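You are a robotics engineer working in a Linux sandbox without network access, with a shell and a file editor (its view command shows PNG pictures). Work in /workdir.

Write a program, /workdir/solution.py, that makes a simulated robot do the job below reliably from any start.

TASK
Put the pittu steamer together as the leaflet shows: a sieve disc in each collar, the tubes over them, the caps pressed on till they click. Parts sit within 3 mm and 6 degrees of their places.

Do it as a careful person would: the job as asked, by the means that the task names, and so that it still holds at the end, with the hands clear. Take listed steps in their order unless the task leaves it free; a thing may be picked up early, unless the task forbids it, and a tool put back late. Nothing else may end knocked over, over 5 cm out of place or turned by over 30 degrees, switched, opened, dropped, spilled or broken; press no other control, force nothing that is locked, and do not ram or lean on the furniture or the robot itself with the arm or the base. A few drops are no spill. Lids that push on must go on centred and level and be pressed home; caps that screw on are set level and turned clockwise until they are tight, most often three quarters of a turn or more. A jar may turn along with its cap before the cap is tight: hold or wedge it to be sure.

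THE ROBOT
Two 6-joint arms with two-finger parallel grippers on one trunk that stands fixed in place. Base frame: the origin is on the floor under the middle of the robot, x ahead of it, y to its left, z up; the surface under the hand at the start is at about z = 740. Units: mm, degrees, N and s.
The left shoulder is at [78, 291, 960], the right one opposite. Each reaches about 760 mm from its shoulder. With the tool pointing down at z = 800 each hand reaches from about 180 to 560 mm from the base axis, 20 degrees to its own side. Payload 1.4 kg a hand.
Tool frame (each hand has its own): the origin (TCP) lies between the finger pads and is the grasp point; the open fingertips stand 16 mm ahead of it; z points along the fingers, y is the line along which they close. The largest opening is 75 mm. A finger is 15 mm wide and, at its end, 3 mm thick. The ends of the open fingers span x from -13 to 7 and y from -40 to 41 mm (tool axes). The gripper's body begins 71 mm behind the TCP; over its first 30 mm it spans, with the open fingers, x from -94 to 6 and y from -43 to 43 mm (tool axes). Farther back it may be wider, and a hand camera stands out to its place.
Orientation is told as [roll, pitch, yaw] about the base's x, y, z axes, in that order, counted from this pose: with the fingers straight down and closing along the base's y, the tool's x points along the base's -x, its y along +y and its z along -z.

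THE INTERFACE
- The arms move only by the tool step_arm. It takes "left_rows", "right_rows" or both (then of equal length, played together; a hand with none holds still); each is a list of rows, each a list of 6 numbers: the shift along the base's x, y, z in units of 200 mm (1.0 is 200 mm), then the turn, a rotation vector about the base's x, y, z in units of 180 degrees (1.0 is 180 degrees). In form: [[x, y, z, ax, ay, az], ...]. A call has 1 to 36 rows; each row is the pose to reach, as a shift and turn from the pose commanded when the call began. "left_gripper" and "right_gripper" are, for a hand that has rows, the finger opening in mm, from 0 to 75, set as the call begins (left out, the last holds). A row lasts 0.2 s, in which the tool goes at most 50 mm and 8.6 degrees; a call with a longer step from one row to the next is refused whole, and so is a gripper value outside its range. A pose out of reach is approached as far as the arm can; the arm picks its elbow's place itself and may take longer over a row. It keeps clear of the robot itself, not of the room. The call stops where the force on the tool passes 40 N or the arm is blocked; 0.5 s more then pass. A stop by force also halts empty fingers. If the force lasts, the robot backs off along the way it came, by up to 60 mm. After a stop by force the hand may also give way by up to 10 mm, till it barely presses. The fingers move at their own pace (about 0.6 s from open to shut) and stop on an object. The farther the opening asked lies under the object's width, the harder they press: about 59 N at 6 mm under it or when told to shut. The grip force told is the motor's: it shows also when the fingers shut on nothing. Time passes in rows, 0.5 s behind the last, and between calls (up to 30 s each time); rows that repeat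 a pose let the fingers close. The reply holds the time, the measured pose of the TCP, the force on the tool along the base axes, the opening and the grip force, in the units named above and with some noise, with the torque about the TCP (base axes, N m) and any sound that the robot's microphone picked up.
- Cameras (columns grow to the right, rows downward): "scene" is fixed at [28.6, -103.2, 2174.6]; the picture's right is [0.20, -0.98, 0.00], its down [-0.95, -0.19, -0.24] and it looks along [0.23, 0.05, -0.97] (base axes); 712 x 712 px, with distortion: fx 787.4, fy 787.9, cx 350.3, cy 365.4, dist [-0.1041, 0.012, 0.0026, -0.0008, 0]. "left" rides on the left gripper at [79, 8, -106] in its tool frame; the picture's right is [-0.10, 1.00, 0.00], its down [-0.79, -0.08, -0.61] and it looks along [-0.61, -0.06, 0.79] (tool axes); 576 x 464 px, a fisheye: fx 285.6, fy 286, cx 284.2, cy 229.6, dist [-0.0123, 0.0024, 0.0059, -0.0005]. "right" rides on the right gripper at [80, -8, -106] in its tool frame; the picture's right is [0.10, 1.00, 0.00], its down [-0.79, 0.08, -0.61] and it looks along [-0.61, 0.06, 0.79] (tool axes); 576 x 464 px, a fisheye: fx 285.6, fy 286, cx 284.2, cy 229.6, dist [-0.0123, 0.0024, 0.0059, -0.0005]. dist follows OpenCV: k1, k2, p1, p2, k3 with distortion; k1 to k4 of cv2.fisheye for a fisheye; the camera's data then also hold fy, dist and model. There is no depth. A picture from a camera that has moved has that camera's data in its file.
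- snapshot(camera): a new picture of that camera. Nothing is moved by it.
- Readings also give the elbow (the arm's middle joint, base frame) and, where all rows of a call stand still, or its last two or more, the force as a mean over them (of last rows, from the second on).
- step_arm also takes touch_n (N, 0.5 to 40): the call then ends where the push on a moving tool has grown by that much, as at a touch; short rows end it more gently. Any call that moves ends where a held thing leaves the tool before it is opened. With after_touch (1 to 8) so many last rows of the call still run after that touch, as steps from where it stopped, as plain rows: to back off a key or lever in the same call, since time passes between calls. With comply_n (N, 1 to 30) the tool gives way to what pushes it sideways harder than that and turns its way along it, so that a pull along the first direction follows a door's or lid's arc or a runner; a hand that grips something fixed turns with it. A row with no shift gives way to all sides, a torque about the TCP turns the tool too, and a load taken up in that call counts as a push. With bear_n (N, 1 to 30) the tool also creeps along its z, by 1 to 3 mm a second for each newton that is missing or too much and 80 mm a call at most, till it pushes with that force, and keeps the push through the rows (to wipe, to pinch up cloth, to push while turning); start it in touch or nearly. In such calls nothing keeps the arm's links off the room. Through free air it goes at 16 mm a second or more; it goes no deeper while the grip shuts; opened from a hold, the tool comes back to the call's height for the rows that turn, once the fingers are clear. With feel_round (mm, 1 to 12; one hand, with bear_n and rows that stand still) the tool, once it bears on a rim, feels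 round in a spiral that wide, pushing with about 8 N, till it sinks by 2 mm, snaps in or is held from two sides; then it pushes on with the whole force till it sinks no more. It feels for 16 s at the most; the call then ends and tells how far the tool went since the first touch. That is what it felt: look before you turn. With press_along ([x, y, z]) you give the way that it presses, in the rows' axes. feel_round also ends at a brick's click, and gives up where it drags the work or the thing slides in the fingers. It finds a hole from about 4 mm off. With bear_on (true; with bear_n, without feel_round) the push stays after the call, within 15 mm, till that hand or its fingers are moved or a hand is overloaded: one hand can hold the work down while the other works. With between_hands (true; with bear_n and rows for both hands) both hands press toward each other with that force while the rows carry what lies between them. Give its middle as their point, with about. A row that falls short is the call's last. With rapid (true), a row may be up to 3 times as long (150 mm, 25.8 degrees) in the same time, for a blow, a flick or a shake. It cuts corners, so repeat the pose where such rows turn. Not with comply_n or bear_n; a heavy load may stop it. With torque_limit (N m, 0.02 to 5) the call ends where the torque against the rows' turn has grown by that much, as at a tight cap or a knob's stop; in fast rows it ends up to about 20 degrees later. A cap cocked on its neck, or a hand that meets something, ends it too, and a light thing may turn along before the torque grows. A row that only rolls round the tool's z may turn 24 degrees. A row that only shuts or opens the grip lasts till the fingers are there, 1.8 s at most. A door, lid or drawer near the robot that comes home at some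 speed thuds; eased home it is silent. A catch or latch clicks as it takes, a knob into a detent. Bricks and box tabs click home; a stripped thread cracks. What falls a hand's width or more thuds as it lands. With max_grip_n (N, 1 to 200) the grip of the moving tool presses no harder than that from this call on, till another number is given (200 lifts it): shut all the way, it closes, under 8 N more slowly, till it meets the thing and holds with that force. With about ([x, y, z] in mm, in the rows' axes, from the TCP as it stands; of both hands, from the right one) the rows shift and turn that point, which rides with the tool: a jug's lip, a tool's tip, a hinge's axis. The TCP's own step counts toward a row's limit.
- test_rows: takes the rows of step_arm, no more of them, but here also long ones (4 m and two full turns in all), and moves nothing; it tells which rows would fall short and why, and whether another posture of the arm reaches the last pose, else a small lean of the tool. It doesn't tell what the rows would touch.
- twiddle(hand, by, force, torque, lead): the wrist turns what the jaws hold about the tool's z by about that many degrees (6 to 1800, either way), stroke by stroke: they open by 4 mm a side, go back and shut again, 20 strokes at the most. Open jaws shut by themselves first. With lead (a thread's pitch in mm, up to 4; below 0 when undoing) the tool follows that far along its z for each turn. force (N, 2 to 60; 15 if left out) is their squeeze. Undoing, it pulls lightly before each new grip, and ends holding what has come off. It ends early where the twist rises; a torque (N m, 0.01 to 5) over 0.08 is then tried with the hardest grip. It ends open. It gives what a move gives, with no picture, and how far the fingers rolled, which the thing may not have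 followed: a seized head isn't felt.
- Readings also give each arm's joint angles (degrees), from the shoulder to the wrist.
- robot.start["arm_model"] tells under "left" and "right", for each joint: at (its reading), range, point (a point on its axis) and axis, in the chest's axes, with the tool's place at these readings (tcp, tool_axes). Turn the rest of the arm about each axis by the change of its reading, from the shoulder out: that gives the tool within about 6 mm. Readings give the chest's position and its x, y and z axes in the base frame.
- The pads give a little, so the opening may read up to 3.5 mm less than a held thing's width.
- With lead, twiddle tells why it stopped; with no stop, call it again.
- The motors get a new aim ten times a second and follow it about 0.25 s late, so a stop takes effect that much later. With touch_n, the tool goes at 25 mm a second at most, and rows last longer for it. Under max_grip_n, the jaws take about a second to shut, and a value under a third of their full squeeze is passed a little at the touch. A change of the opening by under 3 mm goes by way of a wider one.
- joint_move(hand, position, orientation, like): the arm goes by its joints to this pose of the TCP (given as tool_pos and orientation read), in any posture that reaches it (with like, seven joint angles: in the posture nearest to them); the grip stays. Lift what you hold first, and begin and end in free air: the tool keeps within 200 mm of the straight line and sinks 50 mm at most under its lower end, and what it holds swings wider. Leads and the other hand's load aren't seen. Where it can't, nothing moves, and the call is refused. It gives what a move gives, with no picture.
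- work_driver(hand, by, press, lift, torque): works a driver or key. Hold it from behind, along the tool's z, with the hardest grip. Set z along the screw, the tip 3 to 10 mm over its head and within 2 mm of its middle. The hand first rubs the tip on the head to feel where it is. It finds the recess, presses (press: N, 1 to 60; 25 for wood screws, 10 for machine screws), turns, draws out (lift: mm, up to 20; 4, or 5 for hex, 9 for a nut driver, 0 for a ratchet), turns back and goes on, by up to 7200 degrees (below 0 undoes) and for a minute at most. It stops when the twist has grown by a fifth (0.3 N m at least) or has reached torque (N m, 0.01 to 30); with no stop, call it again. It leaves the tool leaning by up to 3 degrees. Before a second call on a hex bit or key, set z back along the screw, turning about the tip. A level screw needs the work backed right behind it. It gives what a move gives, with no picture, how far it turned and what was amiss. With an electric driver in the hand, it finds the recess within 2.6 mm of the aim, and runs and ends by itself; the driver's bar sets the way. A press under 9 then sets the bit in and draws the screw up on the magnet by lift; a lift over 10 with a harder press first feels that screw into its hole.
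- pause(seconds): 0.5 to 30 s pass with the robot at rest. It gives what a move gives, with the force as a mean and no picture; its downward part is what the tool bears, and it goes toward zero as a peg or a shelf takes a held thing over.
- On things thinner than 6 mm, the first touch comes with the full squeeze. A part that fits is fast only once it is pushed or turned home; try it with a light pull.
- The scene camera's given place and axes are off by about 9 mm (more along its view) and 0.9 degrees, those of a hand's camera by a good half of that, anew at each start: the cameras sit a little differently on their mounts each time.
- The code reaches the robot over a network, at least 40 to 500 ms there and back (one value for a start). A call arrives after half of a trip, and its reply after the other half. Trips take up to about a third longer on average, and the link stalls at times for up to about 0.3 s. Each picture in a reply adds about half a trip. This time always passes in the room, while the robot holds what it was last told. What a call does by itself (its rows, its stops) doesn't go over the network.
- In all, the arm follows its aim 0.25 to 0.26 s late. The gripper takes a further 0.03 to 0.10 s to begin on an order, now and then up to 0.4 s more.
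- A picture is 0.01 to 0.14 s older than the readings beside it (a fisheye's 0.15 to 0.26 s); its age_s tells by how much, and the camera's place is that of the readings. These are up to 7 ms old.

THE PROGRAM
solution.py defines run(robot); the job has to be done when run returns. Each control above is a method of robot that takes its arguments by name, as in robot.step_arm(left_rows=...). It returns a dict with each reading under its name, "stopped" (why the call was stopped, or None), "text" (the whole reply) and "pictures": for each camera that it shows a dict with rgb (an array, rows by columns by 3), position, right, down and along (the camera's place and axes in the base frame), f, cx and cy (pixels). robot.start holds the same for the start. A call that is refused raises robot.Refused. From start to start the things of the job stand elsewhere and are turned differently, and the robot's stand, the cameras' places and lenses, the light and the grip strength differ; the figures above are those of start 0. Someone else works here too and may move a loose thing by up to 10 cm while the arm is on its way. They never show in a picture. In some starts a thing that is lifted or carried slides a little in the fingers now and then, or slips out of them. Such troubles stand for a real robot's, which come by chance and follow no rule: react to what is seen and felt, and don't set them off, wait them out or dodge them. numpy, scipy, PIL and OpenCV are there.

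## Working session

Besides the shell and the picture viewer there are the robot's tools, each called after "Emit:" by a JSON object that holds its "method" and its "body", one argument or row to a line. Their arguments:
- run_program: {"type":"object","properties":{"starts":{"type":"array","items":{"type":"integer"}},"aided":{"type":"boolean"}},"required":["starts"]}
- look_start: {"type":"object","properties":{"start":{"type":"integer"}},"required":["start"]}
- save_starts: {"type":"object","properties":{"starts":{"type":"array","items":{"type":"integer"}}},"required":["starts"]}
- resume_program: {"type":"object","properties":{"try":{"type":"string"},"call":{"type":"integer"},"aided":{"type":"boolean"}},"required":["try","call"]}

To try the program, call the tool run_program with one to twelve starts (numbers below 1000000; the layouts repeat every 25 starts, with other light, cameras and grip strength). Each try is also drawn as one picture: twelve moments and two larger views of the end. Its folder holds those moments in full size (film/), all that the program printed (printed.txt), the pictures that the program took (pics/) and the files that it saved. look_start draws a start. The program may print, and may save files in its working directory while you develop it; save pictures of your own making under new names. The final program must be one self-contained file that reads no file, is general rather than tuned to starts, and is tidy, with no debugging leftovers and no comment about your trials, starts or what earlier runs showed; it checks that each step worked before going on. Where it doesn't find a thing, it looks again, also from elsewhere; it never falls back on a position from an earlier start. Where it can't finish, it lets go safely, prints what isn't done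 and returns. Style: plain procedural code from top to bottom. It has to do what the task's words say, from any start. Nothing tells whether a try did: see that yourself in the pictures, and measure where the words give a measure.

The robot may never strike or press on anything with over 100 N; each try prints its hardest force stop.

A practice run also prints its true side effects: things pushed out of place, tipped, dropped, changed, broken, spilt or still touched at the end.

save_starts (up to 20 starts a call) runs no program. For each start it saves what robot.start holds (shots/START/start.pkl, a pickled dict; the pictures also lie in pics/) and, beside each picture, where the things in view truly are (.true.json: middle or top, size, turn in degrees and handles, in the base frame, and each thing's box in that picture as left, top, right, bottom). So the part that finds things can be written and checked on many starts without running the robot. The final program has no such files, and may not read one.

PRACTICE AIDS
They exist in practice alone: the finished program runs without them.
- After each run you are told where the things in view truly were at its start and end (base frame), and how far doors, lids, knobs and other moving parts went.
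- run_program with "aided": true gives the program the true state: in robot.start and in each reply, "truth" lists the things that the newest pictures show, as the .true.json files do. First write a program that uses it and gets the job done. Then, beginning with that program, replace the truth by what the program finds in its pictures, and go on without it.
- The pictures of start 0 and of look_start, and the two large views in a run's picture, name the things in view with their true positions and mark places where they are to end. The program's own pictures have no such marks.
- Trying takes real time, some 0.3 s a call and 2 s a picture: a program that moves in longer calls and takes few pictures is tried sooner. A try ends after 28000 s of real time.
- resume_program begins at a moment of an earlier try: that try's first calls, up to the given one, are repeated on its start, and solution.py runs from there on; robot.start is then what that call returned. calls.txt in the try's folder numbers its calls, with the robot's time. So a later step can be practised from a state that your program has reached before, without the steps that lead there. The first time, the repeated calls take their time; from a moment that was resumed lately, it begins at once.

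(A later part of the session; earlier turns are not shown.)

```bash
cd /workdir; grep -nE "PLAN|gripped|tapped|pushed|sits|FAILED|LOST|GIVENUP|STOPPED|hunted" runs/029_start42728/dev.txt | head -150 | cut -c1-220
```

```text
35:[27 56] PLAN pot [504. -51.] -> [414.  10. 740.] right lean 18 yaw 41 cost 18 16
42:[33 72]   gripped 3.9 [-2.35  1.01 -1.77  0.34  0.67  0.14]
50:[40 86]   pushed 5 [-0.54 -2.13  1.47] False
56:[47 102] PLAN lid [480. 334.] -> [414.   8. 814.] left lean 18 yaw -40 cost 6 1
63:[52 114]   gripped 48.5 [-0.64  0.38 -0.78 -0.1   0.14  0.05]
79:[61 135]   tapped [0. 0.] [-1.48  1.59  1.11]
81:[63 139]   pushed 5 [-2.16  1.5   0.66] False
84:[67 145]   sits lid [-0.52  0.67  0.84  0.01 -0.03 -0.02]
88:[69 152] PLAN disc [294. 160.] -> [432. -41. 835.] right lean 18 yaw 35 cost 7 1
97:[75 170]   gripped 10.5 [0.01 1.17 1.99 0.35 0.01 0.29]
115:[84 190]   tapped [0. 0.] [-1.34 -0.1   0.77]
117:[86 194]   pushed 5 [-1.39 -0.04  0.33] False
121:[90 200]   sits disc [-0.86 -0.29  1.24 -0.16  0.46 -0.01]
126:[92 208] PLAN disc [495. 171.] -> [447.  48. 835.] left lean 18 yaw -33 cost 7 1
137:[98 222]   gripped 10.4 [ 0.24 -0.83  0.18 -0.16 -0.17 -0.05]
155:[107 241]   tapped [0. 0.] [-1.37  0.81  0.48]
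157:[109 245]   pushed 5 [-1.89  0.14 -0.26] False
161:[113 251]   sits disc [-0.8   1.1   1.    0.21  0.25  0.  ]
167:[115 258] PLAN disc [283.  -8.] -> [363.  16. 835.] left lean 26 yaw -43 cost 25 2
176:[121 275]   gripped 10.3 [ 0.84 -0.23  0.16 -0.14 -0.32 -0.28]
195:[131 296]   tapped [0. 0.] [-0.31  0.74  0.46]
197:[133 300]   pushed 5 [-0.79 -0.2  -0.04] False
201:[137 306]   sits disc [ 0.74 -0.87  0.1   0.07 -0.29 -0.  ]
208:[139 314] PLAN tube [ 423. -310.] -> [447.  48. 825.] right lean 33 yaw 42 cost 19 4
217:[145 330]   gripped 59.5 [-1.1   0.19  0.01 -0.19  0.5   0.18]
225:[151 344]   sits disc [-0.36  1.15  0.03 -0.54  0.05 -0.  ]
248:[163 368]   tapped [0. 0.] [-1.15 -0.73  6.04]
250:[165 372]   pushed 5 [-1.09  0.19 -0.52] False
253:[169 380]   sits tube [-0.26 -0.15  1.05  0.28 -0.32  0.  ]
259:[171 387] PLAN tube [ 537. -366.] -> [433. -41. 825.] right lean 18 yaw 75 cost 13 7
268:[177 402]   gripped 58.1 [-0.52  0.02 -0.15 -0.17  0.02  0.11]
272:[180 410] STOPPED stopped in row 12 (right hand): the held thing left the tool; the commanded pose is now the measured one t: 409.5
283:[181 410]   LOST from the hand tube 0.0
284:[181 410] FAILED tube
320:[203 471] hunted tube 0.5016301719651094 [ 524.12 -481.02  770.18] 89.76217330550983 87.9870367575411
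321:[203 471] PLAN tube [ 522. -543.] -> [450. 230. 740.] right lean 65 yaw 39 cost 60 16
332:[211 520]   gripped 59.7 [ 0.68 -0.14 -1.07  0.11 -0.01 -0.04]
340:[219 546]   pushed 5 [2.71 6.88 2.98] False
341:[220 548]   pushed 9 [1.43 6.4  0.83] False
349:[227 567] PLAN tube [ 522. -248.] -> [432. -40. 825.] right lean 18 yaw 75 cost 13 7
358:[233 583]   gripped 58.7 [-0.71 -0.1   0.25 -0.41  0.37 -0.21]
365:[237 593]   sits disc [-0.51 -0.45  1.31 -1.36 -0.34 -0.04]
374:[242 605]   tapped [0. 0.] [-1.08 -1.24 10.87]
376:[244 609]   pushed 5 [-0.86 -1.38  0.52] False
379:[248 617]   sits tube [-0.09 -0.66  2.03  0.38 -0.09 -0.  ]
384:[250 625] PLAN tube [456. 240.] -> [362.  18. 824.] left lean 26 yaw -63 cost 30 14
391:[255 638]   gripped 59.3 [-0.23  0.88  1.27 -0.03 -0.06  0.24]
398:[259 649]   sits disc [ 0.07 -0.14  1.04  0.32  0.24  0.01]
421:[271 674]   tapped [0. 0.] [-0.69  0.63  4.61]
423:[273 678]   pushed 5 [-1.39  0.41 -0.7 ] False
426:[277 685]   sits tube [ 0.87 -2.37  2.22 -1.97 -0.81 -0.  ]
430:[279 692] PLAN cap [ 428. -218.] -> [432. -40. 939.] right lean 26 yaw 35 cost 11 2
437:[284 706]   gripped 18.3 [ 1.13 -0.    0.74  0.11 -0.38  0.06]
453:[294 730]   tapped [0. 0.] [-0.07  0.27  2.79]
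455:[296 734]   pushed 6 [-0.36  0.36 -1.9 ] True
461:[302 747] PLAN cap [ 335. -102.] -> [446.  49. 939.] right lean 33 yaw 42 cost 17 7
465:[304 754] FAILED cap
469:[306 761] PLAN cap [285. -66.] -> [446.  49. 939.] left lean 26 yaw -33 cost 16 2
476:[312 778]   gripped 18.1 [0.45 0.04 1.2  0.16 0.02 0.07]
488:[320 798]   tapped [0. 0.] [-0.2   0.64  0.77]
490:[322 802]   pushed 6 [-0.32 -0.88 -1.98] True
496:[328 815] PLAN cap [ 299. -297.] -> [362.  17. 939.] right lean 18 yaw 46 cost 12 2
503:[333 827]   gripped 18.0 [-0.27  0.71  0.43  0.02  0.35  0.28]
525:[347 859]   tapped [0. 0.] [ 1.02  1.16 12.11]
538:[354 872]   tapped [0. 0.] [ 2.5   1.9  12.17]
547:[359 882]   tapped [1.2 0. ] [ 2.58  1.86 11.87]
556:[364 892]   tapped [-0.97  0.71] [ 2.05  2.09 11.67]
569:[371 905]   tapped [ 0.37 -1.14] [ 2.43  1.36 11.95]
576:[375 914]   tapped [0.37 1.14] [ 1.22  2.15 12.  ]
585:[380 923]   tapped [-0.97 -0.71] [ 0.27  0.13 12.  ]
592:[384 931]   tapped [2.4 0. ] [ 1.95  0.7  11.36]
599:[388 939]   tapped [-2.26  0.82] [-0.96  1.43 12.19]
608:[393 949]   tapped [ 1.84 -1.54] [ 2.62 -0.17 11.5 ]
625:[402 966]   tapped [-1.2   2.08] [-0.22  2.   12.15]
634:[407 976]   tapped [ 0.42 -2.36] [ 1.11 -2.35 11.17]
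645:[413 988]   tapped [0.42 2.36] [ 1.1   3.21 12.15]
658:[420 1002]   tapped [-1.2  -2.08] [ 0.58 -0.31 11.75]
665:[424 1010]   tapped [1.84 1.54] [ 1.72  2.26 12.13]
672:[428 1018]   tapped [-2.26 -0.82] [-0.83 -0.13 11.71]
676:[431 1024] FAILED cap
680:[434 1034] PLAN cap [ 266. -335.] -> [362.  17. 939.] right lean 18 yaw 46 cost 17 17
692:[442 1056]   tapped [0. 0.] [ 0.99  0.75 10.5 ]
701:[447 1067]   tapped [0. 0.] [ 0.85  0.44 10.31]
708:[451 1075]   tapped [1.2 0. ] [ 1.74 -0.18 11.03]
719:[457 1087]   tapped [-0.97  0.71] [-1.29  0.95 11.61]
726:[461 1095]   tapped [ 0.37 -1.14] [ 0.45 -0.37 11.44]
733:[465 1103]   tapped [0.37 1.14] [ 0.67  1.49 11.91]
742:[470 1113]   tapped [-0.97 -0.71] [-0.08 -0.13 11.26]
757:[478 1129]   tapped [2.4 0. ] [ 2.46  0.08 10.97]
766:[483 1139]   tapped [-2.26  0.82] [-2.11  1.1  11.56]
775:[488 1149]   tapped [ 1.84 -1.54] [ 2.55 -0.84 10.86]
784:[493 1159]   tapped [-1.2   2.08] [-1.29  2.36 11.23]
793:[498 1169]   tapped [ 0.42 -2.36] [ 1.35 -3.14 10.73]
802:[503 1179]   tapped [0.42 2.36] [ 0.44  2.62 11.02]
821:[513 1199]   tapped [-1.2  -2.08] [-1.01 -1.63 11.08]
828:[517 1207]   tapped [1.84 1.54] [ 1.99  1.9  11.62]
835:[521 1215]   tapped [-2.26 -0.82] [-2.16 -0.26 11.14]
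839:[524 1222] FAILED cap
843:[527 1232] PLAN cap [ 265. -335.] -> [ 490. -310.  740.] right lean 18 yaw -1 cost 5 1
849:[532 1246]   pushed 5 [-3.7   1.12  0.75] False
855:[538 1259] PLAN cap [ 487. -309.] -> [362.  17. 939.] right lean 26 yaw 46 cost 14 2
862:[543 1271]   gripped 18.2 [ 0.16 -0.29  0.1  -0.08 -0.04 -0.01]
880:[554 1299]   tapped [0. 0.] [ 0.62  0.44 10.18]
897:[563 1316]   tapped [0. 0.] [0.   0.29 9.64]
906:[568 1326]   tapped [1.2 0. ] [1.34 0.27 9.45]
917:[574 1338]   tapped [-0.97  0.71] [-1.22  1.18  9.73]
938:[585 1359]   tapped [ 0.37 -1.14] [ 0.43 -0.29  9.57]
945:[589 1368]   tapped [0.37 1.14] [0.11 0.76 8.8 ]
947:[591 1372]   pushed 6 [-0.57  0.73  8.35] False
948:[592 1374]   pushed 10 [-1.54  0.45  7.37] False
949:[593 1375]   pushed 14 [-2.28 -0.22  6.5 ] False
950:[594 1377]   pushed 19 [-3.44 -0.99  5.44] False
951:[595 1379]   pushed 25 [-5.18 -2.69  1.37] False
960:[601 1391]   tapped [-0.97 -0.71] [-0.77 -0.    9.51]
975:[609 1407]   tapped [2.4 0. ] [2.92 0.78 9.93]
986:[615 1419]   tapped [-2.26  0.82] [-1.91  1.75  9.96]
997:[621 1430]   tapped [ 1.84 -1.54] [ 1.43 -1.58  9.76]
1012:[629 1446]   tapped [-1.2   2.08] [-1.16  2.23  9.34]
1029:[638 1464]   tapped [ 0.42 -2.36] [ 0.85 -0.72  9.62]
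1038:[643 1474]   tapped [0.42 2.36] [-0.08  3.58  9.95]
1045:[647 1482]   tapped [-1.2  -2.08] [ 0.13 -1.87  9.86]
1054:[652 1493]   tapped [1.84 1.54] [2.19 1.61 9.93]
1061:[656 1501]   tapped [-2.26 -0.82] [-2.08 -0.21  9.85]
1065:[659 1507] FAILED cap
1069:[661 1515] PLAN cap [ 259. -334.] -> [361.  17. 939.] right lean 26 yaw 46 cost 2 2
1079:[667 1533]   tapped [0. 0.] [-0.23  0.66  9.13]
1084:[670 1539]   tapped [0. 0.] [0.68 1.58 8.98]
1086:[672 1543]   pushed 6 [-0.63  0.99  7.71] False
1087:[673 1545]   pushed 10 [-1.22  0.79  7.45] False
1088:[674 1547]   pushed 14 [-2.44  0.32  6.22] False
1089:[675 1548]   pushed 19 [-4.11 -0.03  5.27] False
1090:[676 1550]   pushed 25 [-5.79 -1.63  1.14] False
1099:[682 1562]   tapped [1.2 0. ] [1.55 0.15 9.03]
1108:[687 1572]   tapped [-0.97  0.71] [-0.14  1.12  9.39]
1115:[691 1581]   tapped [ 0.37 -1.14] [ 0.25 -0.23  8.88]
1117:[693 1585]   pushed 6 [-0.89  0.78  7.91] False
1118:[694 1587]   pushed 10 [-1.76  0.67  7.23] False
1119:[695 1588]   pushed 14 [-2.9  -0.38  5.96] False
1120:[696 1590]   pushed 19 [-4.1  -0.88  4.99] False
1121:[697 1592]   pushed 25 [-5.6  -2.61  0.08] False
1130:[703 1604]   tapped [0.37 1.14] [1.71 1.94 9.33]
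1137:[707 1612]   tapped [-0.97 -0.71] [-0.6   0.12  8.57]
1139:[709 1617]   pushed 6 [-0.68  0.53  7.46] False
1140:[710 1618]   pushed 10 [-1.29  0.19  6.48] False
1141:[711 1620]   pushed 14 [-2.16 -0.82  5.69] False
1142:[712 1622]   pushed 19 [-3.32 -1.47  4.51] False
1143:[713 1623]   pushed 25 [-5.28 -2.74 -0.71] False
1152:[719 1635]   tapped [2.4 0. ] [2.35 0.46 8.6 ]
1154:[721 1640]   pushed 6 [1.36 0.44 8.02] False
1155:[722 1641]   pushed 10 [0.8  0.26 7.33] False
```

```bash
cd /workdir; cat src/3_job.py src/4_motion.py; cat tools/sum.sh; cat dev/st.py dev/ed.py
```

```text
# ---------------------------------------------------------------- the state of the job

def known(job, kind=None):
    return [part for part in job["parts"] if part["pose"] is not None and kind in (None, part["kind"])]


def seated(job, kind=None):
    return [part for part in known(job, kind) if part["done"]]


def loose(job, kind=None):
    return [part for part in known(job, kind) if not part["done"]]


def missing(job, kind=None):
    return [part for part in job["parts"] if part["pose"] is None and kind in (None, part["kind"])]


def next_kind(job):
    """The kind of part whose turn it is, or None when all are seated."""
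    return next((part["kind"] for part in job["parts"][1:] if not part["done"]), None)


def astray(part):
    """Whether the part has fallen over or lies on another."""
    return part["seat"] is None and part["arm"] is None and part["pose"][2, 3] > TABLE + 12


def stack_of(part):
    """The part and all that it sits on."""
    return [] if part is None else [part] + stack_of(part["seat"] and part["seat"][0])


def give_up(part):
    """Notes that it is not known any more where the part is."""
    if part["arm"] is not None:
        part["arm"]["held"] = None
    part.update(pose=None, arm=None, seat=None, done=False)


def read_pose(reply, hand):
    pose = shift(*reply[hand + "_tool_pos"])
    pose[:3, :3] = Rotation.from_euler("xyz", reply[hand + "_orientation"], degrees=True).as_matrix()
    return pose @ DOWN


def note(job, reply):
    """Takes over the readings of a reply."""
    job["clicked"] |= "snap" in str(reply.get("heard"))
    for hand, arm in job["arms"].items():
        read = solve_joints(hand, nominal_base(hand), read_pose(reply, hand))
        listed = np.delete(reply[hand + "_joint angles"], 2)
        read = listed if read is None or abs(read - listed).max() > 0.5 else read
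        moved = np.where(abs(read - arm["read"]) > 0.06, read - arm["read"], 0)
        arm["play"] = np.clip(arm["play"] - moved / np.maximum(arm["error"][BACKLASH], 0.05), -1, 1)
        arm["read"], arm["opening"] = read, float(reply[hand + "_gripper_width"])
        kept = np.exp(-(norm(moved) + 0.3) / 25)
        stray = arm["slot"] + np.arange(arm["size"])[STRAY]
        weight = 0 if arm["held"] is None else SHAPES[arm["held"]["kind"]]["weight"]
        arm["error"][STRAY] *= kept
        job["spread"][stray, :] *= kept
        job["spread"][:, stray] *= kept
        job["spread"][stray, stray] += (1 - kept**2) * (ARM_SPREAD[STRAY] * (1.3 + weight / 2)) ** 2
    return reply


def begin(robot):
    """The job's state at the start: nothing found yet, nothing calibrated."""
    start = robot.start
    kinds = ["pot", "lid"] + ["disc"] * 3 + ["tube"] * 3 + ["cap"] * 3
    parts = [dict(kind=kind, slot=66 + 6 * i, size=6, pose=None, arm=None, seat=None, done=False,
                  moves=0, hunts=[], failed=[]) for i, kind in enumerate(kinds)]
    job = dict(robot=robot, parts=parts, arms={}, random=np.random.default_rng(1), wood={}, clicked=False,
               clutter=np.zeros(AREA_CELLS, bool), inside=np.full(AREA_CELLS, np.inf), leeway=0.0,
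               ignored=[], barred=[],
               scene=dict(slot=60, size=6, error=np.zeros(6), pose=read_camera(start["pictures"]["scene"])),
               spread=np.diag(np.r_[ARM_SPREAD, ARM_SPREAD, 8, 8, 12, 0.8, 0.8, 0.8, np.zeros(6 * len(kinds))] ** 2))
    for i, hand in enumerate(SIDE):
        read = np.delete(start[hand + "_joint angles"], 2)
        job["arms"][hand] = dict(hand=hand, slot=30 * i, size=30, error=ARM_MEAN.copy(), read=read, held=None,
                                 play=np.zeros(6), command=read, friction=FRICTION.copy(), droop=DROOP.copy(),
                                 mount=inv(read_pose(start, hand)) @ read_camera(start["pictures"][hand]))
        wrist_pitch, base_x = 30 * i + 3, 30 * i + 6
        tie = np.eye(len(job["spread"]))
        tie[base_x, wrist_pitch] = 4.2
        job["spread"] = tie @ job["spread"] @ tie.T
    note(job, start)
    return job


# ---------------------------------------------------------------- moving the soft joints
# A joint moves only once its command leads it by its friction (in degrees). The commands allow for that and
# for the load, and each free move refines the figures.

STIFFNESS = np.array([1.4, 1.4, 1.4, 0.175, 0.175, 0.175])
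FRICTION = np.array([0.48, 0.68, 0.62, 1.0, 1.0, 0.85])
FRICTION_PER_LOAD = 0.15
DROOP = np.array([0.0, -0.1, 0.0, 0.0, 0.0, 0.0])
LINK_WEIGHTS = ((1, (0, 0, 140), 12.0), (2, (130, 0, 50), 10.0), (3, (0, 0, -50), 5.0),
                (6, GRIPPER_MIDDLE, GRIPPER_WEIGHT))
ROW_UNITS = np.array([200.0] * 3 + [180.0] * 3)


def motor_pose(hand, joints):
    """The tool pose as the robot reckons it from these joint angles."""
    return links(hand, nominal_base(hand), joints)[-1]


def friction_at(arm, joints):
    """How far each joint's command must lead it at this posture."""
    frames = links(arm["hand"], nominal_base(arm["hand"]), joints)
    borne = sum(torques(arm["hand"], frames, carry(frames[link], middle), weight) * (np.arange(6) <= link)
                for link, middle, weight in LINK_WEIGHTS)
    return arm["friction"] + FRICTION_PER_LOAD * abs(borne + load_torques(arm, joints)) / STIFFNESS


def at_ease(arm):
    """The command that leaves every joint in the middle of its friction."""
    return arm["read"] + arm["droop"] - load_torques(arm, arm["read"]) / STIFFNESS


def take_command(job, arm, joints):
    """Sets the command outright, where it is not known any more."""
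    pose = motor_pose(arm["hand"], joints)
    angles = Rotation.from_matrix((pose @ DOWN)[:3, :3]).as_euler("xyz", degrees=True)
    arm["command"] = joints
    try:
        note(job, job["robot"].joint_move(hand=arm["hand"], position=pose[:3, 3].tolist(), orientation=angles.tolist(),
                                          like=np.insert(joints, 2, 0.0).tolist()))
    except job["robot"].Refused as refusal:
        print("A move by the joints was refused:", refusal)


def send(job, arm, commands, opening=None):
    """Plays joint commands, one a row. Returns why the arm was stopped, or None."""
    hand, rows, last = arm["hand"], [], arm["command"]
    for command in commands:
        step = step_between(motor_pose(hand, last), motor_pose(hand, command))
        count = int(max(norm(step[:3]) / 45, norm(step[3:]) / 7.7)) + 1
        rows += list(np.linspace(last, command, count + 1)[1:])
        last = command
    for first in range(0, len(rows), 36):
        origin, batch = motor_pose(hand, arm["command"]), rows[first:first + 36]
        order = {hand + "_rows": [(step_between(origin, motor_pose(hand, row)) / ROW_UNITS).tolist() for row in batch]}
        if opening is not None:
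            order[hand + "_gripper"] = float(opening)
        try:
            reply = note(job, job["robot"].step_arm(**order))
        except job["robot"].Refused as refusal:
            print("A move was refused:", refusal)
            return "refused"
        arm["command"] = batch[-1]
        if reply["stopped"]:
            log("STOPPED", reply["stopped"], reply["text"][:300])  #dev
            take_command(job, arm, at_ease(arm))
            return reply["stopped"]
    return None


def set_jaws(job, arm, opening):
    return send(job, arm, [at_ease(arm)] * 4, opening)


def glide(job, arm, waypoints, speed=40.0, opening=None, free=True):
    """Moves smoothly through true joint angles at up to speed mm a row. Returns why it was stopped, or None."""
    corners = np.vstack([true_joints(arm), waypoints])
    legs = np.abs(np.diff(corners, axis=0))
    lengths = np.r_[0, np.cumsum(np.maximum(norm(legs[:, :3] * (8, 8, 6), axis=1), legs[:, 3:].max(1) * 6) + 1e-6)]
    share = np.linspace(0, 1, int(1.5 * lengths[-1] / speed + np.sqrt(lengths[-1]) / 5) + 3)[1:]
    reached = lengths[-1] * share**2 * (3 - 2 * share)
    push, last, commands = np.zeros(6), corners[0], []
    for joints in np.array([np.interp(reached, lengths, column) for column in corners.T]).T:
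        push, last = np.clip(push + (joints - last) / 0.08, -1, 1), joints
        play = ((1 - abs(push)) * arm["play"] - push) * arm["error"][BACKLASH]
        motors = joints - joint_error(arm, joints - arm["error"][JOINTS]) - play
        lead = push * friction_at(arm, motors)
        commands.append(motors + lead + arm["droop"] - load_torques(arm, motors) / STIFFNESS)
    stopped = send(job, arm, commands + commands[-1:] * 3 + [commands[-1] - lead], opening)
    miss = arm["read"] - motors
    log("  glide", arm["hand"][0], len(commands), "push", push.round(1), "miss", miss, level=2)  #dev
    if free and not stopped:
        if abs(miss).max() > 4:
            take_command(job, arm, at_ease(arm))
            return "held back"
        miss = np.clip(miss, -0.6, 0.6) * (abs(push) == 1)
        arm["droop"] -= 0.15 * miss
        arm["friction"] = np.clip(arm["friction"] - 0.15 * miss * push, 0.5 * FRICTION, 1.7 * FRICTION)
    return stopped


def settle(job, arm, joints, point, within, tries=5):
    """Corrects the posture till a point that rides with the tool is within so many mm of its aim, seen from above.

    The last millimetres are left to the wrist, whose steps are the finest.
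    """
    wanted = tool_pose(arm, joints)
    for attempt in range(tries + 1):
        now = true_joints(arm)
        pose = tool_pose(arm)
        off, swing = carry(wanted, point) - carry(pose, point), norm(step_between(pose, wanted)[3:])
        log("  settle", attempt, off, round(swing, 2), level=2)  #dev
        if norm(off[:2]) < within and abs(off[2]) < 1.5 * within + 0.5 and swing < 1.6:
            return True
        if attempt == tries:
            break
        moves = jacobian(arm["hand"], links(arm["hand"], true_base(arm), now), carry(pose, point))[:3, 3:5]
        trim = np.linalg.lstsq(moves[:2], off[:2], rcond=None)[0]
        by_wrist = norm(trim) < 1.0 and abs(off[2] - moves[2] @ trim) < 1.5 * within + 0.3 and swing < 1.0
        goal = now + np.r_[0, 0, 0, trim, 0] if by_wrist else joints
        if glide(job, arm, [np.where(abs(goal - now) > 0.08, goal, now)]):
            break
    return False
#!/bin/bash
# sum.sh NNN : short digest of a batch
for d in /workdir/runs/$1_*; do echo "== $(basename $d) taps $(grep -c tapped $d/dev.txt) plans $(grep -c PLAN $d/dev.txt) $(tail -1 $d/dev.txt | cut -c1-24) $(grep -oE '[a-z]+\* q[0-9.]+ s[0-9]+' $d/dev.txt | awk '{s=substr($3,2)+0; if (s>60) printf "%s%s ", $1,$3}')"; grep -E "FAILED|LOST|GIVENUP|follow|STOPPED|refused|none|Error|\* MISSED|hunted" $d/dev.txt | grep -vE '^\[(8|18) ' | cut -c1-130 | head -${2:-12}; done
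import lib
from lib import *
from PIL import Image
VERB=[0]; np.set_printoptions(precision=2,suppress=True,linewidth=220)
def log(*a,level=1):
    if level<=VERB[0]: print(*a)
lib.log=log; lib.report=lambda *a: None
def states_of(run):
    d=f'/workdir/runs/{run}'
    if os.path.exists(d+'/states.pks'):
        files=sorted([f for f in glob.glob(d+'/pics/*.png') if not os.path.basename(f).startswith('000')],key=lambda f:int(os.path.basename(f).split('_')[0]))
        maps=dict(np.load(d+'/maps.npz'))
        with open(d+'/states.pks','rb') as f:
            while True:
                try: s=pickle.load(f)
                except EOFError: return
                s['run']=run; s['file']=files[s['n']]; s['job'].update(maps); yield s
    for s in pickle.load(open(f'/workdir/runs/{run}/states.pkl','rb')):
        s['run']=run; yield s
def shot_of(s):
    rgb=np.array(Image.open(s['file']).convert('RGB'))
    shot=prepare(s['job'],s['camera'],dict(s['picture'],rgb=rgb)); shot['rgb']=rgb
    return shot
def rectified(shot,pose,z,half=28,res=0.2):
    line=np.arange(-half,half,res); X,Y=np.meshgrid(line,line[::-1])
    eye=carry(inv(pose),shot['pose'][:3,3]); T=pose@turn(2,np.degrees(np.arctan2(eye[1],eye[0]))+90)
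    im=sample(shot['rgb'].astype(np.float32),pixels(shot,carry(T,np.dstack([X,Y,X*0+z]).reshape(-1,3)).reshape(*X.shape,3)),cv2.INTER_CUBIC)
    return np.clip(im[:,:,::-1]*240/np.percentile(im,99),0,255).astype(np.uint8)
def mosaic(ims,nc,name):
    h=max(i.shape[0] for i in ims); w=max(i.shape[1] for i in ims); nr=(len(ims)+nc-1)//nc
    M=np.zeros((nr*h,nc*w,3),np.uint8)
    for k,i in enumerate(ims): M[k//nc*h:k//nc*h+i.shape[0],k%nc*w:k%nc*w+i.shape[1]]=i
    cv2.imwrite(name,M)
"""Edit helper: all edits are checked first and written only if every one matches exactly once."""
import glob
_files = {}
def _get(n):
    f = n if '/' in str(n) else glob.glob(f'/workdir/src/{n}_*.py')[0]
    if f not in _files: _files[f] = open(f).read()
    return f
def rep(n, old, new, count=1):
    f = _get(n); assert _files[f].count(old) == count, (f, _files[f].count(old), old[:80])
    _files[f] = _files[f].replace(old, new)
def fun(n, name, new):
    """Replaces the top-level function name (empty new deletes it)."""
    import re
    f = _get(n); m = re.search(r'^def ' + name + r'\(.*?(?=^\S|\Z)', _files[f], re.S | re.M)
    start = m.start(); rest = _files[f][start:]; lines = rest.split('\n'); k = 1
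    while k < len(lines) and (lines[k] == '' or lines[k][0] == ' '): k += 1
    tail = '\n'.join(lines[k:])
    _files[f] = _files[f][:start] + (new.strip('\n') + ('\n\n\n' if tail else '\n') if new.strip() else '') + tail
def save():
    for f, s in _files.items(): compile(s, f, 'exec')
    for f, s in _files.items(): open(f, 'w').write(s)
```

View /workdir/runs/029_start42728/film.png

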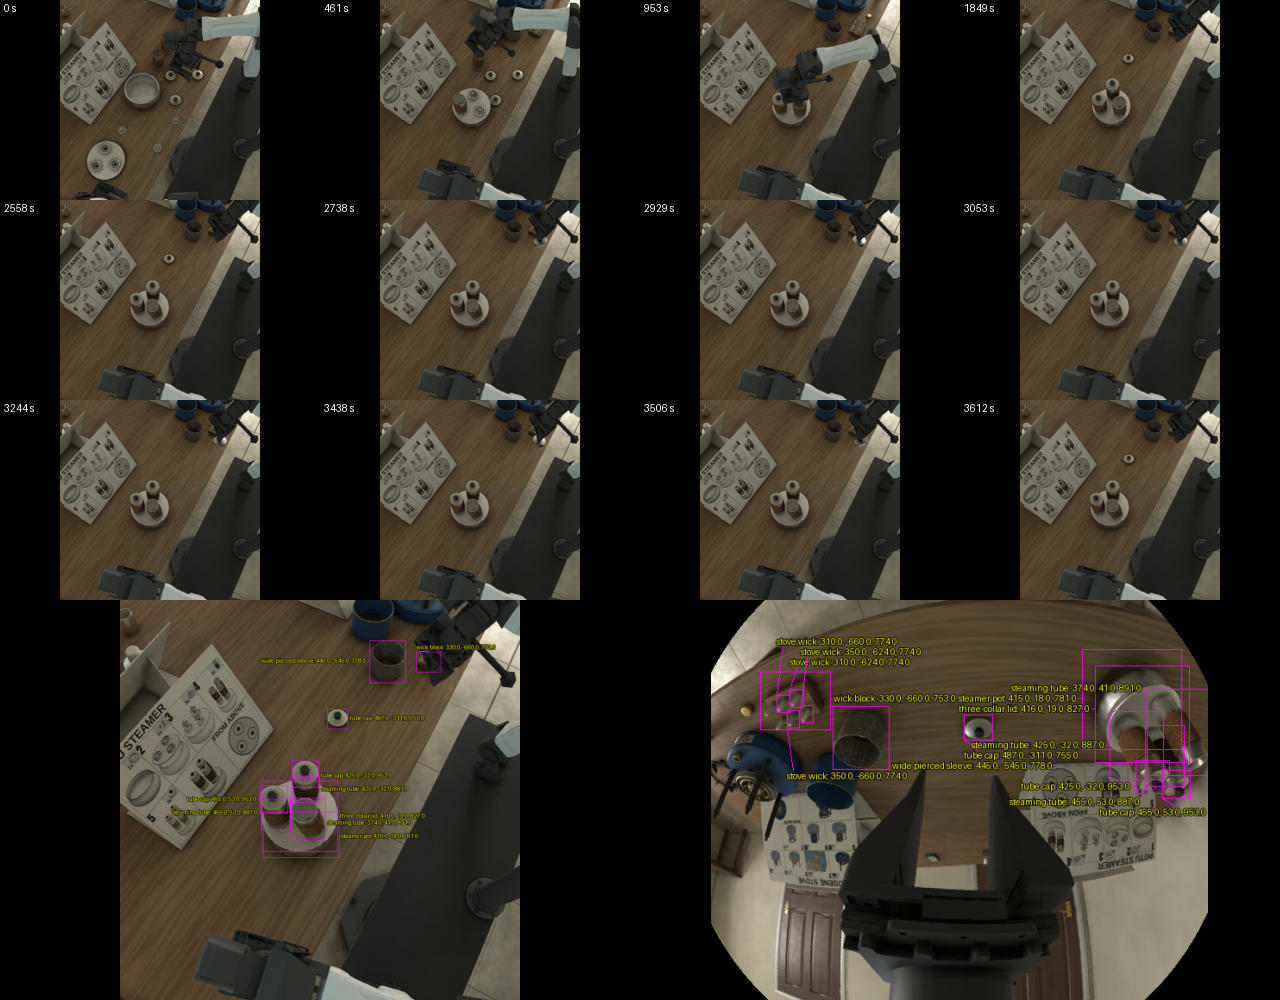

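```bash
cd /workdir; sed -n 380,560p runs/029_start42728/dev.txt | cut -c1-260
```

```text
[248 617]   route 1 836 8 7
[249 625]   glide r 30 push [-1. -1.  1.  1.  1.  1.] miss [ 0.01 -0.31 -0.15  0.39 -0.04  0.23]
[250 625]   look s 
[250 625]   hole 0.6
[250 625] PLAN tube [456. 240.] -> [362.  18. 824.] left lean 26 yaw -63 cost 30 14
[250 625]   route 1 515 18 5
[251 631]   glide l 17 push [ 1.  1.  1. -1.  1. -1.] miss [ 0.11  0.1  -0.16 -0.05  0.07  0.18]
[252 631]   look l tube q0.68 s7
[253 636]   glide l 17 push [-1.  1. -1. -1. -1. -1.] miss [-0.12 -0.37  0.31 -0.01  0.01  0.02]
[254 636]   look l tube q0.61 s4
[254 636]   settle 0 [ 0.41 -0.78 -0.94] 0.16
[255 638]   gripped 59.3 [-0.23  0.88  1.27 -0.03 -0.06  0.24]
[256 641]   glide l 8 push [-0.3 -1.  -1.   1.  -0.1 -0.3] miss [ 0.01  0.46 -0.13 -0.01  0.01  0.  ]
[257 641]   look l tube* q0.64 s0 t0.1
[257 641]   route 3 1517 25 107
[258 649]   glide l 24 push [ 1.   1.  -1.  -1.  -0.4  0.4] miss [ 0.04  0.09 -0.05 -0.36 -0.1  -0.16]
[259 649]   look l tube* q0.59 s24 t0.1 | lid q0.77 s5
[259 649]   sieve [ 1.42 -2.28 -5.62  3.02  1.46] 24 of 24
[259 649]   sits disc [ 0.07 -0.14  1.04  0.32  0.24  0.01]
[260 653]   glide l 10 push [ 1.  1.  1. -1.  1.  1.] miss [ 0.04  0.14 -0.12 -0.07 -0.02 -0.03]
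[261 653]   look l tube* q0.68 s4 t0.3 | lid q0.80 s6
[261 653]   line 0 [ 1.   -0.68] gap 9.8 tilt 1.17 0.97
[262 656]   glide l 3 push [ 0. -1.  1. -1.  1.  0.] miss [-0.03  0.37 -0.12 -0.01 -0.1  -0.06]
[262 656]   line 1 [-0.63  0.3 ] gap 6.2 tilt 0.08 0.15
[263 657]   glide l 2 push [0. 0. 0. 1. 0. 0.] miss [-0.04 -0.03  0.15  0.1  -0.09  0.07]
[263 657]   line 2 [ 0.71 -1.09] gap 5.4 tilt 0.24 0.19
[264 659]   glide l 2 push [ 0.  0.  0. -1.  0.  0.] miss [-0.1  -0.02 -0.06 -0.43  0.02 -0.01]
[264 659]   line 3 [-2.05  1.31] gap 6.6 tilt 0.37 0.2
[265 661]   glide l 2 push [ 0.  0.  0.  1. -1.  0.] miss [0.   0.01 0.01 0.26 0.09 0.01]
[265 661]   line 4 [ 0.81 -1.2 ] gap 5.6 tilt 0.29 0.2
[266 663]   glide l 2 push [ 0.  0.  0. -1.  0.  0.] miss [ 0.07  0.06 -0.06  0.17  0.04 -0.  ]
[266 663]   line 5 [ 0.14 -0.76] gap 5.6 tilt 0.19 0.2
[267 665]   glide l 2 push [ 0.  0.  0. -1. -1.  0.] miss [ 0.01 -0.04  0.08 -0.49  0.18  0.04]
[267 665]   line 6 [-1.93  1.07] gap 6.2 tilt 0.32 0.17
[268 666]   glide l 2 push [ 0.  0.  0.  1. -1.  0.] miss [-0.    0.01 -0.07 -0.22 -0.01 -0.03]
[268 666]   line 7 [-0.97  0.93] gap 6.2 tilt 0.23 0.18
[269 668]   glide l 2 push [0. 0. 0. 1. 0. 0.] miss [-0.06  0.01 -0.07  0.33  0.02 -0.08]
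[269 668]   line 8 [ 0.6  -1.31] gap 5.9 tilt 0.35 0.27
[270 670]   glide l 2 push [ 0.  0.  0. -1. -1.  0.] miss [ 0.03  0.    0.03 -0.13  0.    0.11]
[270 670]   line 9 [-0.1   0.54] gap 6.2 tilt 0.29 0.24
[271 674]   glide l 10 push [0. 1. 0. 0. 0. 0.] miss [ 0.    0.28 -0.02 -0.41  0.03 -0.11]
[271 674]   tapped [0. 0.] [-0.69  0.63  4.61]
[272 676]   glide l 5 push [ 0.2  1.   1.  -1.   0.1  0.1] miss [-0.01 -0.39 -0.1   0.14 -0.02  0.06]
[273 678]   pushed 5 [-1.39  0.41 -0.7 ] False
[276 685]   glide l 13 push [-1. -1. -1.  1. -1. -1.] miss [-0.1  -0.02  0.1  -0.22 -0.16  0.03]
[277 685]   look l lid ?
[277 685]   sits tube [ 0.87 -2.37  2.22 -1.97 -0.81 -0.  ]
[277 685]   route 2 756 12 9
[278 692]   glide l 28 push [-1. -1.  1.  1.  1.  1.] miss [-0.1  -0.55  0.32 -0.06 -0.36 -0.05]
[279 692]   look s 
[279 692] PLAN cap [ 428. -218.] -> [432. -40. 939.] right lean 26 yaw 35 cost 11 2
[279 692]   route 1 552 15 1
[280 700]   glide r 21 push [ 1.  1.  1. -1.  1.  1.] miss [-0.01 -0.09 -0.49  0.31  0.15  0.15]
[281 700]   look r cap q0.89 s0
[282 704]   glide r 11 push [-0.4  1.  -1.  -1.  -0.9 -0.8] miss [ 0.05 -0.02  0.03 -0.34  0.01 -0.05]
[283 704]   look r cap q0.80 s1
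[283 704]   settle 0 [-0.97 -0.31 -0.66] 0.4
[284 706]   gripped 18.3 [ 1.13 -0.    0.74  0.11 -0.38  0.06]
[285 708]   glide r 8 push [-0.8 -1.  -1.   1.  -0.3 -0.7] miss [ 0.19  0.17 -0.22  0.44  0.13  0.07]
[286 708]   look r cap* q0.82 s0 t0.9
[286 708]   route 2 1847 21 104
[287 717]   glide r 27 push [ 1.   1.  -1.  -1.  -1.   0.1] miss [-0.09 -0.2  -0.01 -0.56 -0.04 -0.11]
[288 717]   look r cap* q0.73 s0 t0.6 | tube q0.55 s3
[289 720]   glide r 8 push [ 1.  -1.   1.  -1.  -0.6  1. ] miss [ 0.01  0.17 -0.32  0.29 -0.04  0.06]
[290 720]   look r cap* q0.76 s0 t0.3 | tube q0.56 s1
[290 720]   line 0 [ 0.72 -0.24] gap 9.8 tilt 1.57 1.49
[291 723]   glide r 3 push [ 0. -1.  1. -1.  0.  0.] miss [ 0.08  0.31 -0.18  0.02  0.14  0.07]
[291 723]   line 1 [ 0.04 -1.06] gap 6.7 tilt 0.04 0.24
[292 724]   glide r 2 push [0. 0. 0. 1. 1. 0.] miss [-0.07 -0.    0.06 -0.14 -0.24  0.03]
[292 724]   line 2 [ 0.4  -0.76] gap 6.3 tilt 0.01 0.22
[293 726]   glide r 2 push [0. 0. 0. 0. 1. 0.] miss [ 0.06  0.01 -0.03  0.02 -0.17 -0.03]
[293 726]   line 3 [ 0.19 -0.52] gap 6.4 tilt 0.09 0.23
[294 730]   glide r 9 push [0. 1. 0. 0. 0. 0.] miss [-0.04 -0.31  0.14 -0.19 -0.12 -0.03]
[294 730]   tapped [0. 0.] [-0.07  0.27  2.79]
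[295 732]   glide r 5 push [ 0.1 -0.5  1.  -1.   0.1  0.1] miss [ 0.07  0.11 -0.62  0.43  0.13  0.06]
[296 734]   pushed 6 [-0.36  0.36 -1.9 ] True
[299 740]   glide r 7 push [-0.7 -1.  -1.   1.  -0.3 -0.6] miss [ 0.12 -0.11  0.24 -0.2   0.02  0.02]
[300 740]   look r tube q0.59 s5
[300 740]   route 1 708 11 3
[301 747]   glide r 27 push [-1. -1.  1.  1. -1. -1.] miss [-0.08 -0.33  0.12 -0.06 -0.04 -0.42]
[302 747]   look s 
[302 747] PLAN cap [ 335. -102.] -> [446.  49. 939.] right lean 33 yaw 42 cost 17 7
[302 747]   route 1 743 13 5
[303 754]   glide r 24 push [ 1.  1.  1. -1. -1. -1.] miss [-0.14  0.19  0.05 -0.06 -0.02  0.03]
[304 754]   look r cap q0.84 s914
[304 754] FAILED cap
[304 754]   route 1 644 13 1
[305 761]   glide r 24 push [-1. -1. -1.  1.  1.  1.] miss [ 0.28 -0.33  0.04  0.13 -0.02  0.01]
[306 761]   look s 
[306 761] PLAN cap [285. -66.] -> [446.  49. 939.] left lean 26 yaw -33 cost 16 2
[306 761]   route 2 2019 17 32
[308 772]   glide l 38 push [ 0.6  1.   1.  -1.   0.8 -1. ] miss [-0.12  0.15 -0.08  0.35  0.02 -0.32]
[309 772]   look l cap q0.86 s0
[310 776]   glide l 10 push [-0.3  1.  -1.  -1.  -1.   0.8] miss [-0.05 -0.05 -0.27  0.41  0.03  0.02]
[311 776]   look l cap q0.77 s0
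[311 776]   settle 0 [-0.42 -0.   -1.15] 0.12
[312 778]   gripped 18.1 [0.45 0.04 1.2  0.16 0.02 0.07]
[313 781]   glide l 8 push [-1.  -1.  -1.   1.  -0.4 -0.9] miss [-0.02  0.45 -0.25  0.09 -0.06 -0.09]
[314 781]   look l cap* q0.83 s0 t0.6
[314 781]   route 2 3105 23 153
[315 789]   glide l 25 push [-1.  1.  1. -1.  1. -1.] miss [ 0.06 -0.03  1.22  0.    0.05 -0.38]
[316 789]   look l cap* q0.67 s0 t1.5 | tube q0.47 s3
[317 793]   glide l 7 push [ 1.  -1.   1.  -1.   0.3  1. ] miss [-0.15  0.08 -0.01  0.   -0.16 -0.2 ]
[318 793]   look l cap* q0.65 s0 t0.1 | tube q0.60 s1
[318 793]   line 0 [-0.35 -0.56] gap 9.1 tilt 1.28 1.28
[319 795]   glide l 3 push [ 0. -1.  1. -1.  0.  0.] miss [ 0.04  0.3  -0.21  0.15  0.09  0.06]
[319 795]   line 1 [-0.23 -0.08] gap 6.8 tilt 0.06 0.08
[320 798]   glide l 9 push [0. 1. 0. 0. 0. 0.] miss [-0.01 -0.16  0.31 -0.21  0.03  0.02]
[320 798]   tapped [0. 0.] [-0.2   0.64  0.77]
[321 800]   glide l 4 push [ 0.1 -0.6  1.  -1.   0.   0.1] miss [ 0.03 -0.07 -0.41 -0.01 -0.15 -0.05]
[322 802]   pushed 6 [-0.32 -0.88 -1.98] True
[325 808]   glide l 7 push [ 0. -1. -1.  1.  0.  0.] miss [-0.13 -0.38  0.66 -0.48 -0.07 -0.11]
[326 808]   look l tube q0.54 s16
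[326 808]   route 1 696 11 3
[327 815]   glide l 27 push [-1. -1.  1.  1. -1.  1.] miss [-0.07 -0.63  0.    0.15 -0.03  0.07]
[328 815]   look s 
[328 815] PLAN cap [ 299. -297.] -> [362.  17. 939.] right lean 18 yaw 46 cost 12 2
[328 815]   route 1 468 11 1
[329 822]   glide r 21 push [ 1.  1.  1. -1. -1. -1.] miss [-0.19 -0.02  0.3   0.03  0.01  0.06]
[330 822]   look r cap q0.92 s0
[331 826]   glide r 11 push [ 1.  1.  1. -1.  1.  1.] miss [ 0.21 -0.03 -0.28  0.69 -0.01  0.04]
[332 826]   look r cap q0.82 s1
[332 826]   settle 0 [ 0.64 -0.62 -0.31] 0.42
[333 827]   gripped 18.0 [-0.27  0.71  0.43  0.02  0.35  0.28]
[334 831]   glide r 10 push [-0.6 -1.  -1.   1.  -0.1 -0.7] miss [ 0.03  0.11 -0.03 -0.26 -0.02 -0.  ]
[335 831]   look r cap* q0.83 s2 t1.8
[335 831]   route 2 2523 15 59
[337 841]   glide r 36 push [ 1.  1. -1. -1.  1.  1.] miss [ 0.02  0.08 -0.3   0.04 -0.06 -0.26]
[338 841]   look r cap* q0.82 s0 t0.5 | tube q0.43 s5
[339 844]   glide r 9 push [-0.7 -1.   1.  -1.   0.6  1. ] miss [ 0.1   0.34  0.18 -0.41 -0.07  0.06]
[340 844]   look r cap* q0.83 s0 t0.2 | tube q0.67 s2
[340 844]   line 0 [-0.2  -1.18] gap 7.0 tilt 0.79 1.01
[341 847]   glide r 3 push [-1. -1.  1. -1.  0.  0.] miss [ 0.07  0.29 -0.07 -0.08 -0.01 -0.02]
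[341 847]   line 1 [-0.04 -0.81] gap 6.2 tilt 0.09 0.16
[342 849]   glide r 2 push [0. 0. 0. 1. 1. 0.] miss [-0.05  0.01 -0.01  0.43 -0.01 -0.05]
[342 849]   line 2 [1.1  1.68] gap 6.0 tilt 0.45 0.07
[343 850]   glide r 2 push [ 0.  0.  0. -1.  0.  0.] miss [-0.06  0.07 -0.16  0.14  0.01  0.04]
[343 850]   line 3 [-0.51  0.6 ] gap 6.5 tilt 0.2 0.12
[344 852]   glide r 2 push [ 0.  0.  0.  0. -1.  0.] miss [-0.02 -0.    0.03 -0.03  0.17 -0.02]
[344 852]   line 4 [-0.49  0.57] gap 6.4 tilt 0.15 0.14
[345 854]   glide r 2 push [ 0.  0.  0.  0. -1.  0.] miss [-0.01  0.03 -0.06  0.03  0.22 -0.01]
[345 854]   line 5 [-0.58  0.57] gap 6.5 tilt 0.16 0.17
[346 856]   glide r 2 push [ 0.  0.  0.  0. -1.  0.] miss [ 0.05 -0.14  0.25 -0.21  0.05  0.04]
[346 856]   line 6 [ 0.16 -0.14] gap 6.2 tilt 0.08 0.03
[347 859]   glide r 9 push [0. 1. 0. 0. 0. 0.] miss [ 0.13 -1.21 -0.5   0.1   0.11  0.03]
[347 859]   tapped [0. 0.] [ 1.02  1.16 12.11]
[348 862]   glide r 4 push [ 0. -1.  0.  0.  0.  0.] miss [-0.08  0.56  0.01 -0.04 -0.03 -0.08]
[349 862]   look r cap* q0.85 s1 t1.0 | tube q0.68 s1
[349 862]   line 0 [-1.18 -1.33] gap 5.0 tilt 0.32 0.05
[350 864]   glide r 2 push [0. 0. 0. 1. 0. 0.] miss [-0.04  0.15 -0.2   0.47  0.02  0.06]
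[350 864]   line 1 [0.83 1.22] gap 4.8 tilt 0.41 0.13
[351 866]   glide r 2 push [ 0.  0.  0. -1.  0.  0.] miss [-0.09 -0.17  0.18  0.14 -0.03 -0.08]
[351 866]   line 2 [0.55 1.33] gap 4.9 tilt 0.31 0.13
[352 867]   glide r 2 push [ 0.  0.  0. -1. -1.  0.] miss [-0.01 -0.04  0.08 -0.26  0.09 -0.01]
[352 867]   line 3 [-0.91 -0.36] gap 5.1 tilt 0.16 0.15
[353 869]   glide r 2 push [ 0.  0.  0.  1. -1.  0.] miss [ 0.01  0.12 -0.22  0.07 -0.08  0.01]
[353 869]   line 4 [-0.08 -0.6 ] gap 5.4 tilt 0.22 0.16
[354 872]   glide r 9 push [0. 1. 0. 0. 0. 0.] miss [-0.   -1.05 -0.76  0.05  0.3  -0.  ]
[354 872]   tapped [0. 0.] [ 2.5   1.9  12.17]
[355 875]   glide r 4 push [ 0. -1.  0.  0.  0.  0.] miss [-0.02  0.46  0.   -0.13  0.12  0.08]
[356 875]   look r cap* q0.86 s0 t1.2 | tube q0.74 s5
[356 875]   line 0 [-1.61 -1.87] gap 5.9 tilt 0.44 0.3
[357 877]   glide r 2 push [0. 0. 0. 1. 0. 0.] miss [-0.02  0.02 -0.04  0.45 -0.   -0.02]
[357 877]   line 1 [1.34 1.5 ] gap 5.5 tilt 0.58 0.25
[358 879]   glide r 2 push [ 0.  0.  0. -1.  0.  0.] miss [ 0.05 -0.02 -0.03  0.12 -0.02 -0.05]
[358 879]   line 2 [0.52 0.12] gap 5.9 tilt 0.33 0.34
[359 882]   glide r 9 push [0. 1. 0. 0. 0. 0.] miss [ 0.09 -1.02 -0.74  0.    0.03  0.08]
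[359 882]   tapped [1.2 0. ] [ 2.58  1.86 11.87]
[360 884]   glide r 4 push [ 0. -1.  0.  0.  0.  0.] miss [-0.06  0.49 -0.29  0.16 -0.02 -0.05]
[361 884]   look r cap* q0.86 s0 t1.1 | tube q0.76 s8
[361 884]   line 0 [-3.56 -0.98] gap 6.4 tilt 0.36 0.47
[362 887]   glide r 2 push [ 0.  0.  0.  1. -1.  0.] miss [-0.02 -0.09  0.15  0.16  0.2  -0.02]
[362 887]   line 1 [0.3  1.55] gap 6.0 tilt 0.62 0.46
[363 888]   glide r 2 push [ 0.  0.  0. -1. -1.  0.] miss [ 0.07 -0.12  0.12 -0.19  0.07  0.07]
[363 888]   line 2 [-0.33 -0.3 ] gap 6.4 tilt 0.34 0.41
[364 892]   glide r 9 push [0. 1. 0. 0. 0. 0.] miss [-0.04 -0.93 -0.84  0.15  0.29 -0.04]
[364 892]   tapped [-0.97  0.71] [ 2.05  2.09 11.67]
[365 894]   glide r 4 push [ 0. -1.  0.  0.  0.  0.] miss [-0.04  0.19  0.06 -0.07  0.08 -0.04]
[366 894]   look r cap* q0.86 s0 t1.0 | tube q0.58 s6
[366 894]   line 0 [-2.18 -3.44] gap 7.5 tilt 0.05 0.84
[367 896]   glide r 2 push [0. 0. 0. 1. 1. 0.] miss [-0.    0.01  0.01 -0.69 -0.    0.09]
```

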